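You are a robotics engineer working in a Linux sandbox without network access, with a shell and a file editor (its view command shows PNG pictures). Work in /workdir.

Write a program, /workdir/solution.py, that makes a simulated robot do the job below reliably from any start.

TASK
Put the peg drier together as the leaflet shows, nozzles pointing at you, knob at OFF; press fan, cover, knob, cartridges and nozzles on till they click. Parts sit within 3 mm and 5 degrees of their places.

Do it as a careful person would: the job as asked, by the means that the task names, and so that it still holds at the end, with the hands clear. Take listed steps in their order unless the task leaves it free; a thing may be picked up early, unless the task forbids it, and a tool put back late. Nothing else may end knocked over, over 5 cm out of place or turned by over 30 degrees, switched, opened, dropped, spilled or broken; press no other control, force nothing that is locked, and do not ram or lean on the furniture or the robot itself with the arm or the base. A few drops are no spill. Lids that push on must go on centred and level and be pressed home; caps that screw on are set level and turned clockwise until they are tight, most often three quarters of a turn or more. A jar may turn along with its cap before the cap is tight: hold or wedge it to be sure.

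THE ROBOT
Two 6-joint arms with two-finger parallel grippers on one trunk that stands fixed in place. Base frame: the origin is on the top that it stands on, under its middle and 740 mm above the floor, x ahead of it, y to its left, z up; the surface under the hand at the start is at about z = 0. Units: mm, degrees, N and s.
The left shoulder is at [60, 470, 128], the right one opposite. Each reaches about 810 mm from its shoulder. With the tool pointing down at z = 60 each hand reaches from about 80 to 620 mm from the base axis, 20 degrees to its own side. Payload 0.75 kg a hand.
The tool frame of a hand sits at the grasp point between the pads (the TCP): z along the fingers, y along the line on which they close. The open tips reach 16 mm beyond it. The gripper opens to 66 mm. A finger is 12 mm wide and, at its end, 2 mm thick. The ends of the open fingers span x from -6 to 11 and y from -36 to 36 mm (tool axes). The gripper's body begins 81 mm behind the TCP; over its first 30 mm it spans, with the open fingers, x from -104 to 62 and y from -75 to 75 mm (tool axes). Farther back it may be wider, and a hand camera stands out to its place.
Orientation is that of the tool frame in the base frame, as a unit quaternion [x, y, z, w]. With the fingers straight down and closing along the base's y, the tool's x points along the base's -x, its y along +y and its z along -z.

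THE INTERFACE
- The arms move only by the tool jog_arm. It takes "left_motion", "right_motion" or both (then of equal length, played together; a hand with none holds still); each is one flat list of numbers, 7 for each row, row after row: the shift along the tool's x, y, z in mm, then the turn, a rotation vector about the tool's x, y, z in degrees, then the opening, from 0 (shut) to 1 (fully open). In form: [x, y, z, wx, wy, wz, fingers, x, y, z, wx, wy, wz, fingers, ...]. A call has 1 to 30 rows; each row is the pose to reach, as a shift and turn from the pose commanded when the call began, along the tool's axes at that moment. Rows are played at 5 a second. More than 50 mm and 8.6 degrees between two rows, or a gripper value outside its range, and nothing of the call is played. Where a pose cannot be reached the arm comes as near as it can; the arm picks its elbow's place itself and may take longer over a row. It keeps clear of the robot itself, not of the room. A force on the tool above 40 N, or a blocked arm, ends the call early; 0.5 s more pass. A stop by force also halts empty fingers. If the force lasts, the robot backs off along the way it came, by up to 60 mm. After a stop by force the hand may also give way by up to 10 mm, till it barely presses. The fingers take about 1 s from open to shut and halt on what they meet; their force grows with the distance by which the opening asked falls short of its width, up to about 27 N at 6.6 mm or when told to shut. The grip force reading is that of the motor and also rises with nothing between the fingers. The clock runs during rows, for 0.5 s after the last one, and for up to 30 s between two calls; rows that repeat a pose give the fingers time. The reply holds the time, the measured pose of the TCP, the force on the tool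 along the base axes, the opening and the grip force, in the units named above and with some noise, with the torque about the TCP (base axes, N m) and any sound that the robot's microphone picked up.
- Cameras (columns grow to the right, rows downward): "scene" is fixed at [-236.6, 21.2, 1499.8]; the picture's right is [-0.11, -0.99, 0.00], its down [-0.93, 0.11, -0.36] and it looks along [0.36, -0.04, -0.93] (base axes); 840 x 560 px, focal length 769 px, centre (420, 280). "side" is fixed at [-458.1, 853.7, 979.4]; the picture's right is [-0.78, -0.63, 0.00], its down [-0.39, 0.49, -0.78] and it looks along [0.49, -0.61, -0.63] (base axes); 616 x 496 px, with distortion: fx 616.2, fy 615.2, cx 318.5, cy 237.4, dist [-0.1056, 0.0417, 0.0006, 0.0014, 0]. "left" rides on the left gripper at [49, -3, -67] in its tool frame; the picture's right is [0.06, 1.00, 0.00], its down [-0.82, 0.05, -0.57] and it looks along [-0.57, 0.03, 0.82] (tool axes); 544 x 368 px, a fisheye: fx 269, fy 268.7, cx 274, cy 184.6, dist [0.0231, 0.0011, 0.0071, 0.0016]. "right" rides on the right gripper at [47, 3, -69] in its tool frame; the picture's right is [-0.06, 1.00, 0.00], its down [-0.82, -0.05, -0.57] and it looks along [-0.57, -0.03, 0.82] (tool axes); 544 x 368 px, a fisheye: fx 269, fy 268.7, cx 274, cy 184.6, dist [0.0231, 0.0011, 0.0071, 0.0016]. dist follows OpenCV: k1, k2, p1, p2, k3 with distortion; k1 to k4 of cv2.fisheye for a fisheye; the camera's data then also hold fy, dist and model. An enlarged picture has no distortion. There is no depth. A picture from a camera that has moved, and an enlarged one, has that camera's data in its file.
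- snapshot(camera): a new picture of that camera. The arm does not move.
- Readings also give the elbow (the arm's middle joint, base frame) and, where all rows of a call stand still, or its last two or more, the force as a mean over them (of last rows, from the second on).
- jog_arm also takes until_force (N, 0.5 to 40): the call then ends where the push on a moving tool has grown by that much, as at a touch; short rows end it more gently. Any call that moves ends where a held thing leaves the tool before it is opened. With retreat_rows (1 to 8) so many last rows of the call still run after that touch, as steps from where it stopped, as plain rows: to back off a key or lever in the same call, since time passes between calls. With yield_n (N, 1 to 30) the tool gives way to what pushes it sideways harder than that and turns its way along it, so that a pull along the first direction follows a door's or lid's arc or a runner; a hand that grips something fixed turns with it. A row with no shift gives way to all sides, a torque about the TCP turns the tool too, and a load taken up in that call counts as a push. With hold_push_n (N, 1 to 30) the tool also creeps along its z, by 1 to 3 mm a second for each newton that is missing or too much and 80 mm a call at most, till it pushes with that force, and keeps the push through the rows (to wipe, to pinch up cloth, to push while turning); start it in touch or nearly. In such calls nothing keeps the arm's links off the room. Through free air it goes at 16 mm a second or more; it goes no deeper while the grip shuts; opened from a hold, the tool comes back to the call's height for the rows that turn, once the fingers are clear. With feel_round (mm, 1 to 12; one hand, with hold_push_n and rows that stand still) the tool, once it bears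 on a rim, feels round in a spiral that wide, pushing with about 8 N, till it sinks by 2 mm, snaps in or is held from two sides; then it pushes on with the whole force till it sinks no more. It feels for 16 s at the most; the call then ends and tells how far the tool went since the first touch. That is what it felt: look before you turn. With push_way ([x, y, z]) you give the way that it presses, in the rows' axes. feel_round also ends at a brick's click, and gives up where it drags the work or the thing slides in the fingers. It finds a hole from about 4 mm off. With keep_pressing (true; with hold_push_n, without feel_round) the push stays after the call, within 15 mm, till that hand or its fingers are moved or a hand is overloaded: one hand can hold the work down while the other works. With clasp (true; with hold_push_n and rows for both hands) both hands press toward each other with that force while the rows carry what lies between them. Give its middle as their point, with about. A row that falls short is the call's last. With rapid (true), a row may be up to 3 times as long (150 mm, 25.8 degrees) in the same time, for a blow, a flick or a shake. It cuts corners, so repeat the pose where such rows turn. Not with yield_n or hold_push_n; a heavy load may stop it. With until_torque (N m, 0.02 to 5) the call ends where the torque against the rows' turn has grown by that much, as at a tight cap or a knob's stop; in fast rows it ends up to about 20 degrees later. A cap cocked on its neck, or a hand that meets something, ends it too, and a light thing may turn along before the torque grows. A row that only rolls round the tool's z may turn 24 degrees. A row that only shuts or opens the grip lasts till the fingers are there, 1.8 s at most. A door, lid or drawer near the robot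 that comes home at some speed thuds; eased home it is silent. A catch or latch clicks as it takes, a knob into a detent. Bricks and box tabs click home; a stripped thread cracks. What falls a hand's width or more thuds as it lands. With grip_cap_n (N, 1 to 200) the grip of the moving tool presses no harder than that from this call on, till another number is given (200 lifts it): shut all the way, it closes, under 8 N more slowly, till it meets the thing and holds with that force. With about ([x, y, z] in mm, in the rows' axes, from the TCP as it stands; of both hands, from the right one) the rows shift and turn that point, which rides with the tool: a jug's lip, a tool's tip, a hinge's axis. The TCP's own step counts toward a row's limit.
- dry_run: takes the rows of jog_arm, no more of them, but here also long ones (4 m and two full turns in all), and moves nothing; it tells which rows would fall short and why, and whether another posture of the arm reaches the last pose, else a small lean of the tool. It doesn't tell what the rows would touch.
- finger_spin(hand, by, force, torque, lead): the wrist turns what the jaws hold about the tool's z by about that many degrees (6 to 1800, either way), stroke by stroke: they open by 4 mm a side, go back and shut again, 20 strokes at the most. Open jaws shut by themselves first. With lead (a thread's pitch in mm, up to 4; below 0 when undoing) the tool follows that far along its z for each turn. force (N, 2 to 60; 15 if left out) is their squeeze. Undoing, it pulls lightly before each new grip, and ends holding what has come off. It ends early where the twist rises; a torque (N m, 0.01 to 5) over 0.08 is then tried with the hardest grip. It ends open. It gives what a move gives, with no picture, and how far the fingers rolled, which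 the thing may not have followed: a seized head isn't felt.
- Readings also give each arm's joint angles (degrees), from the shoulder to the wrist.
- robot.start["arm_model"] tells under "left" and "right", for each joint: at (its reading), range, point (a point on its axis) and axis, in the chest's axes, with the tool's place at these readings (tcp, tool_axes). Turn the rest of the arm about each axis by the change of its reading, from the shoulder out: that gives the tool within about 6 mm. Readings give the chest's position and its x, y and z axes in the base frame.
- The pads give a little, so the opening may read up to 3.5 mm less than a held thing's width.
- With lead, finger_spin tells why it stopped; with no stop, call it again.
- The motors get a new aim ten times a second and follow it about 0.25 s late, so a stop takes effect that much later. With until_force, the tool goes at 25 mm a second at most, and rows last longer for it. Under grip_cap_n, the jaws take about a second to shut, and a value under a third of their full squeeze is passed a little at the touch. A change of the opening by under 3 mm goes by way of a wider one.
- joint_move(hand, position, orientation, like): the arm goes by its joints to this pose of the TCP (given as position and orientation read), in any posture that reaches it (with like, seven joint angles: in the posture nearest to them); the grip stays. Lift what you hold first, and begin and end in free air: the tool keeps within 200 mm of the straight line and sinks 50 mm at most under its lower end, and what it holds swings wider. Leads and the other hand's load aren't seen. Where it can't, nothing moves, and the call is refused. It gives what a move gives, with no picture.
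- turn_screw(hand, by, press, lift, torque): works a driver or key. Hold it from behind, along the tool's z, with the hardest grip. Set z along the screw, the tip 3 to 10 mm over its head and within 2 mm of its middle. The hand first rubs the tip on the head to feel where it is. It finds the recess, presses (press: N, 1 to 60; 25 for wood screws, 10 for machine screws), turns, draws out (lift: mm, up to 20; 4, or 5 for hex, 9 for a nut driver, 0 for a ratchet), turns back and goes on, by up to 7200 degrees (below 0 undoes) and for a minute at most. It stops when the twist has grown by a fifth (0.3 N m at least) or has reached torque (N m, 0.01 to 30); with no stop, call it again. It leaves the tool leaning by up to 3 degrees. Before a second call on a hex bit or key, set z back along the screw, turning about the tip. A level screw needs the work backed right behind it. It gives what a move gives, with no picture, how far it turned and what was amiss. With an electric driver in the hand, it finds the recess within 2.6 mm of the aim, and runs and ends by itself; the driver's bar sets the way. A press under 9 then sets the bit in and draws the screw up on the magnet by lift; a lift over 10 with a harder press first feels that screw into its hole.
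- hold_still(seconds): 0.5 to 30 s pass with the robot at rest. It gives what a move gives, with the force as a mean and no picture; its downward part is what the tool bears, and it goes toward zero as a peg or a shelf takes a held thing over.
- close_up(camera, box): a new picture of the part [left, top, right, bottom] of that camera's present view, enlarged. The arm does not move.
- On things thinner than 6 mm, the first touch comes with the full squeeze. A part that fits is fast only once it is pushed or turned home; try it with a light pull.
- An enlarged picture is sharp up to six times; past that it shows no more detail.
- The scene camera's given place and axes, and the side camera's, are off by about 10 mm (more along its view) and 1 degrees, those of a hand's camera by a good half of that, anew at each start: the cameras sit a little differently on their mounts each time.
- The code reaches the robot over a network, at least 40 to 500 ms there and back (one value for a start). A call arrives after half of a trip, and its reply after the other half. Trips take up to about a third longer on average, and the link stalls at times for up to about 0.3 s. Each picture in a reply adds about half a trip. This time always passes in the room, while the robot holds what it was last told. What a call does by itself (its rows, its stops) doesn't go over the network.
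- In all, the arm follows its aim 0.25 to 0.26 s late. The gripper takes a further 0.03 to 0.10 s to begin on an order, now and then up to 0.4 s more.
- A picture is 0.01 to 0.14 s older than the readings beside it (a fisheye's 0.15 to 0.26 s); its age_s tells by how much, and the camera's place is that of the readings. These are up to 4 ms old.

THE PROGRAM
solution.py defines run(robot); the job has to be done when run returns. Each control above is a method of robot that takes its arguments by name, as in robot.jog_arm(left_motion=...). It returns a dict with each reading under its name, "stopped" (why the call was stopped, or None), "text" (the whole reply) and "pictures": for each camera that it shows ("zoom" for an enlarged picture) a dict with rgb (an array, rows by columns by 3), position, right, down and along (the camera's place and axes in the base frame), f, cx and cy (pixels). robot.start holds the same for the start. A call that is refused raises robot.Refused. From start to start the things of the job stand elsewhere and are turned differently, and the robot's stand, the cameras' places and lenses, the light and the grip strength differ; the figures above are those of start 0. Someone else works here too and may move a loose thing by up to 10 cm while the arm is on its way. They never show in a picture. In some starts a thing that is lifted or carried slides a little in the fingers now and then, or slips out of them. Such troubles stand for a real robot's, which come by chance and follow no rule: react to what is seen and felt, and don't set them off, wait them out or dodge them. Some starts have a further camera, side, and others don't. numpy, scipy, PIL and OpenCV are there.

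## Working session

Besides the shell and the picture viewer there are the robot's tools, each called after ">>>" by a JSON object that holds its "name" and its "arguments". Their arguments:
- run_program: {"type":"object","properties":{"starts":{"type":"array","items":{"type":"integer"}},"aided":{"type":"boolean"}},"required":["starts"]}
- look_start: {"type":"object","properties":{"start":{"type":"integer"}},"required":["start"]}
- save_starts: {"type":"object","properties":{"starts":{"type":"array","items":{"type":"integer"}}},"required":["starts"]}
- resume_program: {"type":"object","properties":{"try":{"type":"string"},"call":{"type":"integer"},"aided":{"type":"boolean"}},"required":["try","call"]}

Start 0 reads:
time_s: 0.0
left_position: [349.3, 50.0, 236.0]
left_orientation: [0.002, 1.0, 0.007, -0.004]
left_ft_force: [0.1, 1.8, -1.4]
left_ft_torque: [-0.06, 0.04, -0.02]
left_opening: 66.1
left_gripper_force: 0.1
left_joint angles: [55.4, 39.1, 0.0, 29.0, 0.0, 112.9, 55.1]
left_elbow: [192.2, 276.8, 321.8]
right_position: [269.0, -228.9, 332.7]
right_orientation: [-0.003, 1.0, -0.004, -0.004]
right_ft_force: [-0.4, 0.5, 0.4]
right_ft_torque: [0.0, 0.02, 0.02]
right_opening: 65.9
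right_gripper_force: 0.1
right_joint angles: [49.0, -3.9, 0.0, 74.2, 0.1, 110.4, 48.8]
right_elbow: [85.9, -440.8, 431.9]
chest position: [0.1, -0.0, 128.2]
chest axes: [[1.0, 0.0004, 0.0], [-0.0004, 1.0, 0.0], [0.0, 0.0, 1.0]]
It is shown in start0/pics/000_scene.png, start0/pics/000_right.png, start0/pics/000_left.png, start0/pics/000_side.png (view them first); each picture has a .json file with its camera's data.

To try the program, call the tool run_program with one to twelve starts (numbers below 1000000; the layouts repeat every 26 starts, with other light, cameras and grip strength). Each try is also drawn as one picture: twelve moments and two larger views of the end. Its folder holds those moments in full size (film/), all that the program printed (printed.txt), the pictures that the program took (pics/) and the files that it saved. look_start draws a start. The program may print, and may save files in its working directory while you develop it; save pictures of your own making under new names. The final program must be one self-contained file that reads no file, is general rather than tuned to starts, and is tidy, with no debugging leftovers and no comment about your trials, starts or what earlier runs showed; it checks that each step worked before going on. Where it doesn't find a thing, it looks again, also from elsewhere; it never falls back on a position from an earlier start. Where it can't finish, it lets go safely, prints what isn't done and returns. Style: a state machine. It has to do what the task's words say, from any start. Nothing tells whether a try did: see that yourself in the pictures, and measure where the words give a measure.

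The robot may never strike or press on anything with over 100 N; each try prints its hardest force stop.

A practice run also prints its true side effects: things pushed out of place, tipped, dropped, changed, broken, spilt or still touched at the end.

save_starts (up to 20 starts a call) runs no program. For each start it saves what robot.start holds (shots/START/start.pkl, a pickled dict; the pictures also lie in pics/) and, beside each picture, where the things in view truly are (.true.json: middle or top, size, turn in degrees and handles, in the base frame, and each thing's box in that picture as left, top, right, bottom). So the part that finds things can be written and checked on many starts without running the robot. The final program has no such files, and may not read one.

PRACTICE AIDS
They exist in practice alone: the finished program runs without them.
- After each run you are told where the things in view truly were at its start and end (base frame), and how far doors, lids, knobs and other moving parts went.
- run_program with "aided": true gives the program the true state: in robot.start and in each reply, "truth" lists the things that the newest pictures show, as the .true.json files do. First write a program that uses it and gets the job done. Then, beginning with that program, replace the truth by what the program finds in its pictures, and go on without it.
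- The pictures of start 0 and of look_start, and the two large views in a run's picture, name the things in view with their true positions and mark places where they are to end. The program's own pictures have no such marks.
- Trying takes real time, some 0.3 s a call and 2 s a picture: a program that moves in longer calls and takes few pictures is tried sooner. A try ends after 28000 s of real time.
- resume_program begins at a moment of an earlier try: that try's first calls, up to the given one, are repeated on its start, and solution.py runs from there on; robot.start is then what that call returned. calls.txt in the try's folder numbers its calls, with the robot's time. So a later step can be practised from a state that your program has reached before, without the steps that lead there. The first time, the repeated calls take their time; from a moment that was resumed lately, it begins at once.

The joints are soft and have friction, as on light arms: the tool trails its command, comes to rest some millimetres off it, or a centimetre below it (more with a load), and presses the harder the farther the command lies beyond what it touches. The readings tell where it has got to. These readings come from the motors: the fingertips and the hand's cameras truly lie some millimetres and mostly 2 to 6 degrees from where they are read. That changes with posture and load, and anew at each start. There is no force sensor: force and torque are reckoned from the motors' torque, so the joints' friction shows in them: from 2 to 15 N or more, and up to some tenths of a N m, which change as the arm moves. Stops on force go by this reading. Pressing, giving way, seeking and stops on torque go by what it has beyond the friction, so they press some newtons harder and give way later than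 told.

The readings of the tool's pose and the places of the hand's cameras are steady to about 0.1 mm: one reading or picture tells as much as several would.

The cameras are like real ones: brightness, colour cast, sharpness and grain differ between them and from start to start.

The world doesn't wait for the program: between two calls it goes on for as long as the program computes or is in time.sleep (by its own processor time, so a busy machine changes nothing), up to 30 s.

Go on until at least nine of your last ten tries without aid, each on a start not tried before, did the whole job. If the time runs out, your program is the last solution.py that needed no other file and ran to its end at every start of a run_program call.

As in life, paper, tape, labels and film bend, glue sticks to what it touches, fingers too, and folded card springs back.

```bash
cd /workdir && ls -laR . | head -100 && cat start0/pics/*.json
```

```text
.:
total 16
drwxr-xr-x  4 agent agent 4096 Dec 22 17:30 .
drwxr-xr-x 22 root  root  4096 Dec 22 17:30 ..
drwxr-xr-x  2 agent agent 4096 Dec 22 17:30 pics
drwxr-xr-x  3 agent agent 4096 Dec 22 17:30 start0

./pics:
total 8
drwxr-xr-x 2 agent agent 4096 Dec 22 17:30 .
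drwxr-xr-x 4 agent agent 4096 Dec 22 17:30 ..

./start0:
total 12
drwxr-xr-x 3 agent agent 4096 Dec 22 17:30 .
drwxr-xr-x 4 agent agent 4096 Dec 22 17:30 ..
drwxr-xr-x 2 agent agent 4096 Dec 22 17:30 pics

./start0/pics:
total 1464
drwxr-xr-x 2 agent agent   4096 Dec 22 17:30 .
drwxr-xr-x 3 agent agent   4096 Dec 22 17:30 ..
-rw-r--r-- 1 agent agent    268 Jan  1  1970 000_left.json
-rw-r--r-- 1 agent agent 263310 Jan  1  1970 000_left.png
-rw-r--r-- 1 agent agent    272 Jan  1  1970 000_right.json
-rw-r--r-- 1 agent agent 248631 Jan  1  1970 000_right.png
-rw-r--r-- 1 agent agent    197 Jan  1  1970 000_scene.json
-rw-r--r-- 1 agent agent 563040 Jan  1  1970 000_scene.png
-rw-r--r-- 1 agent agent    274 Jan  1  1970 000_side.json
-rw-r--r-- 1 agent agent 389436 Jan  1  1970 000_side.png
{"position": [300.3, 47.8, 303.3], "right": [-0.0555, 0.9984, 0.0143], "down": [0.8224, 0.0377, 0.5676], "along": [0.566, 0.0432, -0.8232], "f": 269.0, "cx": 274.0, "cy": 184.6, "fy": 268.7, "dist": [0.0231, 0.0011, 0.0071, 0.0016], "model": "fisheye", "age_s": 0.201}{"position": [222.3, -224.6, 401.3], "right": [0.055, 0.9984, -0.0095], "down": [0.8227, -0.0398, 0.5671], "along": [0.5659, -0.0389, -0.8236], "f": 269.0, "cx": 274.0, "cy": 184.6, "fy": 268.7, "dist": [0.0231, 0.0011, 0.0071, 0.0016], "model": "fisheye", "age_s": 0.157}{"position": [-236.6, 21.2, 1499.8], "right": [-0.1135, -0.9935, 0.0], "down": [-0.9253, 0.1057, -0.3643], "along": [0.3619, -0.0413, -0.9313], "f": 769.3, "cx": 420.0, "cy": 280.0, "age_s": 0.033}{"position": [-458.1, 853.7, 979.4], "right": [-0.7804, -0.6252, 0.0], "down": [-0.3927, 0.4902, -0.7782], "along": [0.4865, -0.6073, -0.6281], "f": 616.2, "cx": 318.5, "cy": 237.4, "fy": 615.2, "dist": [-0.1056, 0.0417, 0.0006, 0.0014, 0], "model": "radial", "age_s":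 0.03}
```

View /workdir/start0/pics/000_scene.png

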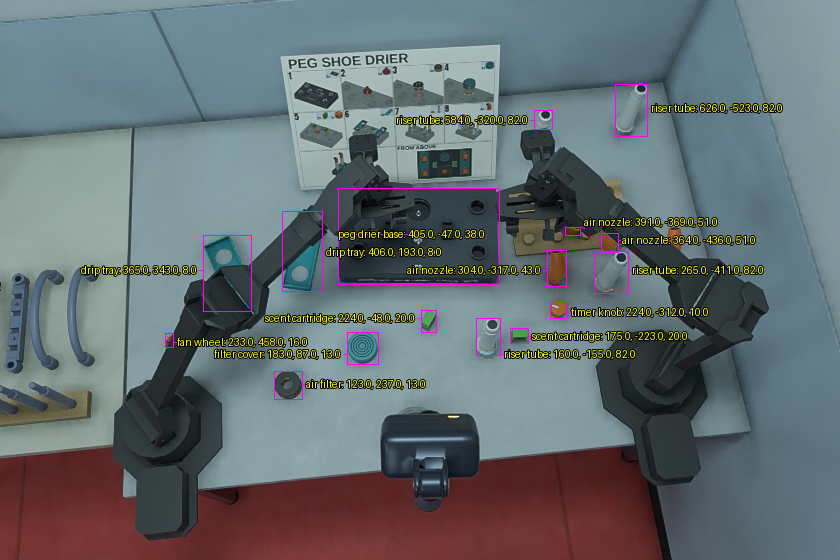

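View /workdir/start0/pics/000_right.png

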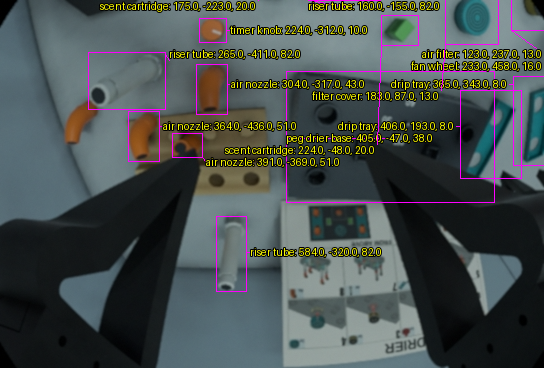

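View /workdir/start0/pics/000_left.png

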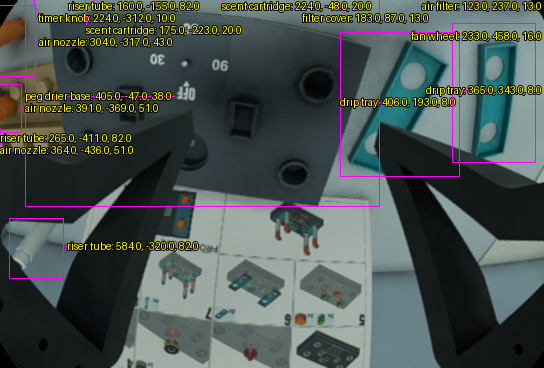

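View /workdir/start0/pics/000_side.png

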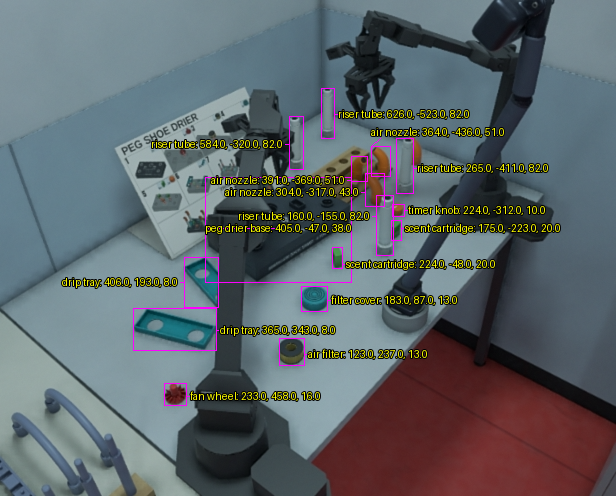

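>>> {"name": "save_starts", "arguments": {"starts": [0,1,2,3,4,5,6,7,8,9,10,11,12]}}

```text
shots/0: start.pkl, pics/000_scene.true.json, pics/000_right.true.json, pics/000_left.true.json, pics/000_side.true.json
shots/1: start.pkl, pics/000_scene.true.json, pics/000_right.true.json, pics/000_left.true.json, pics/000_side.true.json
shots/2: start.pkl, pics/000_scene.true.json, pics/000_right.true.json, pics/000_left.true.json, pics/000_side.true.json
shots/3: start.pkl, pics/000_scene.true.json, pics/000_right.true.json, pics/000_left.true.json, pics/000_side.true.json
shots/4: start.pkl, pics/000_scene.true.json, pics/000_right.true.json, pics/000_left.true.json, pics/000_side.true.json
shots/5: start.pkl, pics/000_scene.true.json, pics/000_right.true.json, pics/000_left.true.json, pics/000_side.true.json
shots/6: start.pkl, pics/000_scene.true.json, pics/000_right.true.json, pics/000_left.true.json, pics/000_side.true.json
shots/7: start.pkl, pics/000_scene.true.json, pics/000_right.true.json, pics/000_left.true.json, pics/000_side.true.json
shots/8: start.pkl, pics/000_scene.true.json, pics/000_right.true.json, pics/000_left.true.json, pics/000_side.true.json
shots/9: start.pkl, pics/000_scene.true.json, pics/000_right.true.json, pics/000_left.true.json, pics/000_side.true.json
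shots/10: start.pkl, pics/000_scene.true.json, pics/000_right.true.json, pics/000_left.true.json, pics/000_side.true.json
shots/11: start.pkl, pics/000_scene.true.json, pics/000_right.true.json, pics/000_left.true.json, pics/000_side.true.json
shots/12: start.pkl, pics/000_scene.true.json, pics/000_right.true.json, pics/000_left.true.json, pics/000_side.true.json
```

```bash
cd /workdir && nproc && free -g && python3 -c "
import numpy, scipy, cv2, PIL, sys
print(sys.version, numpy.__version__, scipy.__version__, cv2.__version__, PIL.__version__)"; pip list 2>/dev/null | head -50
```

```text
2
               total        used        free      shared  buff/cache   available
Mem:               3           0           3           0           0           3
Swap:              0           0           0
3.13.15 (main, Aug  5 2026, 12:25:43) [GCC 15.3.0] 2.3.5 1.16.1 4.12.0 12.3.0
```

>>> {"name": "save_starts", "arguments": {"starts": [13,14,15,16,17,18,19,20,21,22,23,24,25]}}

```text
shots/13: start.pkl, pics/000_scene.true.json, pics/000_right.true.json, pics/000_left.true.json, pics/000_side.true.json
shots/14: start.pkl, pics/000_scene.true.json, pics/000_right.true.json, pics/000_left.true.json, pics/000_side.true.json
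shots/15: start.pkl, pics/000_scene.true.json, pics/000_right.true.json, pics/000_left.true.json, pics/000_side.true.json
shots/16: start.pkl, pics/000_scene.true.json, pics/000_right.true.json, pics/000_left.true.json, pics/000_side.true.json
shots/17: start.pkl, pics/000_scene.true.json, pics/000_right.true.json, pics/000_left.true.json, pics/000_side.true.json
shots/18: start.pkl, pics/000_scene.true.json, pics/000_right.true.json, pics/000_left.true.json, pics/000_side.true.json
shots/19: start.pkl, pics/000_scene.true.json, pics/000_right.true.json, pics/000_left.true.json, pics/000_side.true.json
shots/20: start.pkl, pics/000_scene.true.json, pics/000_right.true.json, pics/000_left.true.json, pics/000_side.true.json
shots/21: start.pkl, pics/000_scene.true.json, pics/000_right.true.json, pics/000_left.true.json, pics/000_side.true.json
shots/22: start.pkl, pics/000_scene.true.json, pics/000_right.true.json, pics/000_left.true.json, pics/000_side.true.json
shots/23: start.pkl, pics/000_scene.true.json, pics/000_right.true.json, pics/000_left.true.json, pics/000_side.true.json
shots/24: start.pkl, pics/000_scene.true.json, pics/000_right.true.json, pics/000_left.true.json, pics/000_side.true.json
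shots/25: start.pkl, pics/000_scene.true.json, pics/000_right.true.json, pics/000_left.true.json, pics/000_side.true.json
```

```bash
cd /workdir && ls -R shots/0 && python3 -c "
import json
d=json.load(open('shots/0/pics/000_scene.true.json'))
print(json.dumps(d)[:8000])
import pickle
s=pickle.load(open('shots/0/start.pkl','rb'))
for k,v in s.items():
    if k=='pictures':
        for c,p in v.items(): print(c,{a:(b.shape if hasattr(b,'shape') else b) for a,b in p.items()})
    else: print(k,':',v)
"
```

```text
shots/0:
pics
start.pkl

shots/0/pics:
000_left.json
000_left.png
000_left.true.json
000_right.json
000_right.png
000_right.true.json
000_scene.json
000_scene.png
000_scene.true.json
000_side.json
000_side.png
000_side.true.json
{"time_s": 0.0, "things": [{"name": "peg drier base", "centre": [405.0, -47.0, 38.0], "size": [320.0, 190.0, 76.0], "yaw": -96.0, "tilt": 0, "foot_top_z": [0.0, 76.0], "box": [338, 188, 499, 284]}, {"name": "air filter", "centre": [123.0, 237.0, 13.0], "size": [51.0, 51.0, 26.0], "yaw": 171.0, "tilt": 0, "foot_top_z": [0.0, 26.0], "box": [274, 371, 302, 399]}, {"name": "drip tray", "centre": [406.0, 193.0, 8.0], "size": [58.0, 170.0, 16.0], "yaw": -104.0, "tilt": 0, "foot_top_z": [0.0, 16.0], "box": [282, 211, 322, 291]}, {"name": "drip tray", "centre": [365.0, 343.0, 8.0], "size": [58.0, 170.0, 16.0], "yaw": 111.0, "tilt": 0, "foot_top_z": [0.0, 16.0], "box": [203, 235, 251, 311]}, {"name": "riser tube", "centre": [160.0, -155.0, 82.0], "size": [42.0, 42.0, 163.0], "yaw": 82.0, "tilt": 0, "foot_top_z": [0.0, 163.0], "box": [476, 318, 500, 355]}, {"name": "riser tube", "centre": [584.0, -320.0, 82.0], "size": [42.0, 42.0, 163.0], "yaw": 12.0, "tilt": 0, "foot_top_z": [0.0, 163.0], "box": [534, 110, 552, 129]}, {"name": "riser tube", "centre":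 [265.0, -411.0, 82.0], "size": [42.0, 42.0, 163.0], "yaw": -24.0, "tilt": 0, "foot_top_z": [0.0, 163.0], "box": [594, 251, 628, 293]}, {"name": "riser tube", "centre": [626.0, -523.0, 82.0], "size": [42.0, 42.0, 163.0], "yaw": 66.0, "tilt": 0, "foot_top_z": [0.0, 163.0], "box": [615, 84, 647, 136]}, {"name": "fan wheel", "centre": [233.0, 458.0, 16.0], "size": [42.0, 42.0, 32.0], "yaw": 107.0, "tilt": 0, "foot_top_z": [0.0, 32.0], "box": [165, 333, 173, 347]}, {"name": "filter cover", "centre": [183.0, 87.0, 13.0], "size": [59.0, 59.0, 25.0], "yaw": 145.0, "tilt": 0, "foot_top_z": [0.0, 25.0], "box": [347, 332, 378, 364]}, {"name": "timer knob", "centre": [224.0, -312.0, 10.0], "size": [32.0, 32.0, 20.0], "yaw": -27.0, "tilt": 0, "foot_top_z": [0.0, 20.0], "box": [550, 301, 567, 318]}, {"name": "scent cartridge", "centre": [224.0, -48.0, 20.0], "size": [18.0, 30.0, 40.0], "yaw": -127.0, "tilt": 0, "foot_top_z": [0.0, 40.0], "box": [421, 310, 436, 332]}, {"name": "scent cartridge", "centre": [175.0, -223.0, 20.0], "size": [18.0, 30.0, 40.0], "yaw": -3.0, "tilt": 0, "foot_top_z": [0.0, 40.0], "box": [510, 328, 528, 343]}, {"name": "air nozzle", "centre": [304.0, -317.0, 43.0], "size": [34.0, 54.0, 85.0], "yaw": 98.0, "tilt": 0, "foot_top_z": [0.0, 85.0], "box": [547, 250, 566, 286]}, {"name": "air nozzle", "centre": [391.0, -369.0, 51.0], "size": [34.0, 54.0, 85.0], "yaw": -107.0, "tilt": 0, "foot_top_z": [8.0, 93.0], "box": [565, 227, 580, 235]}, {"name": "air nozzle", "centre": [364.0, -436.0, 51.0], "size": [34.0, 54.0, 85.0], "yaw": 118.0, "tilt": 0, "foot_top_z": [8.0, 93.0], "box": [601, 233, 618, 252]}]}
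stopped : None
text : time_s: 0.0
left_position: [349.3, 50.0, 236.0]
left_orientation: [0.002, 1.0, 0.007, -0.004]
left_ft_force: [0.1, 1.8, -1.4]
left_ft_torque: [-0.06, 0.04, -0.02]
left_opening: 66.1
left_gripper_force: 0.1
left_joint angles: [55.4, 39.1, 0.0, 29.0, 0.0, 112.9, 55.1]
left_elbow: [192.2, 276.8, 321.8]
right_position: [269.0, -228.9, 332.7]
right_orientation: [-0.003, 1.0, -0.004, -0.004]
right_ft_force: [-0.4, 0.5, 0.4]
right_ft_torque: [0.0, 0.02, 0.02]
right_opening: 65.9
right_gripper_force: 0.1
right_joint angles: [49.0, -3.9, 0.0, 74.2, 0.1, 110.4, 48.8]
right_elbow: [85.9, -440.8, 431.9]
chest position: [0.1, -0.0, 128.2]
chest axes: [[1.0, 0.0004, 0.0], [-0.0004, 1.0, 0.0], [0.0, 0.0, 1.0]]
time_s : 0.0
left_position : [349.3, 50.0, 236.0]
left_orientation : [0.002, 1.0, 0.007, -0.004]
left_ft_force : [0.1, 1.8, -1.4]
left_ft_torque : [-0.06, 0.04, -0.02]
left_opening : 66.1
left_gripper_force : 0.1
left_joint angles : [55.4, 39.1, 0.0, 29.0, 0.0, 112.9, 55.1]
left_elbow : [192.2, 276.8, 321.8]
right_position : [269.0, -228.9, 332.7]
right_orientation : [-0.003, 1.0, -0.004, -0.004]
right_ft_force : [-0.4, 0.5, 0.4]
right_ft_torque : [0.0, 0.02, 0.02]
right_opening : 65.9
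right_gripper_force : 0.1
right_joint angles : [49.0, -3.9, 0.0, 74.2, 0.1, 110.4, 48.8]
right_elbow : [85.9, -440.8, 431.9]
chest position : [0.1, -0.0, 128.2]
chest axes : [[1.0, 0.0004, 0.0], [-0.0004, 1.0, 0.0], [0.0, 0.0, 1.0]]
scene {'position': (3,), 'right': (3,), 'down': (3,), 'along': (3,), 'f': 769.3, 'cx': 420.0, 'cy': 280.0, 'age_s': 0.033, 'rgb': (560, 840, 3)}
right {'position': (3,), 'right': (3,), 'down': (3,), 'along': (3,), 'f': 269.0, 'cx': 274.0, 'cy': 184.6, 'fy': 268.7, 'dist': (4,), 'model': 'fisheye', 'age_s': 0.157, 'rgb': (368, 544, 3)}
left {'position': (3,), 'right': (3,), 'down': (3,), 'along': (3,), 'f': 269.0, 'cx': 274.0, 'cy': 184.6, 'fy': 268.7, 'dist': (4,), 'model': 'fisheye', 'age_s': 0.201, 'rgb': (368, 544, 3)}
side {'position': (3,), 'right': (3,), 'down': (3,), 'along': (3,), 'f': 616.2, 'cx': 318.5, 'cy': 237.4, 'fy': 615.2, 'dist': (5,), 'model': 'radial', 'age_s': 0.03, 'rgb': (496, 616, 3)}
arm_model : {'left': {'at': [55.44, 39.05, 0.0, 29.01, 0.01, 112.91, 55.12], 'range': [[-175.0, 175.0], [-104.0, 70.0], [0.0, 0.0], [2.0, 178.0], [-175.0, 175.0], [-105.0, 126.0], [-175.0, 175.0]], 'point': [[60.0, 470.0, -48.0], [60.0, 470.0, 0.0], [60.0, 470.0, 0.0], [193.5, 276.3, 195.5], [298.7, 123.5, 270.2], [351.3, 47.1, 307.6], [350.3, 48.6, 202.8]], 'axis': [[0.0, 0.0, -1.0], [0.8235, 0.5673, 0.0], [0.0, 0.0, 0.0], [0.8235, 0.5673, 0.0], [-0.5263, 0.7639, -0.3736], [0.8235, 0.5673, -0.0002], [0.0098, -0.0139, 0.9999]], 'slides': [False, False, False, False, False, False, False], 'tcp': [349.5, 49.9, 107.8], 'tool_axes': [[-0.9999, 0.0047, 0.0091], [0.0049, 0.9999, 0.0138], [-0.009, 0.0139, -0.9999]]}, 'right': {'at': [49.0, -3.88, 0.0, 74.2, 0.12, 110.44, 48.75], 'range': [[-175.0, 175.0], [-104.0, 70.0], [0.0, 0.0], [2.0, 178.0],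 [-175.0, 175.0], [-105.0, 126.0], [-175.0, 175.0]], 'point': [[60.0, -470.0, -48.0], [60.0, -470.0, 0.0], [60.0, -470.0, 0.0], [85.6, -440.5, 303.4], [209.2, -298.4, 370.8], [271.0, -227.3, 404.4], [269.9, -228.2, 299.7]], 'axis': [[0.0, 0.0, 1.0], [-0.7547, 0.656, 0.0], [0.0, 0.0, 0.0], [-0.7547, 0.656, 0.0], [0.6177, 0.7106, 0.3369], [-0.7552, 0.6555, 0.0019], [-0.01, -0.0086, -0.9999]], 'slides': [False, False, False, False, False, False, False], 'tcp': [269.0, -229.0, 204.7], 'tool_axes': [[-0.9999, -0.0042, 0.0092], [-0.0043, 1.0, -0.0086], [-0.0092, -0.0086, -0.9999]]}}
```

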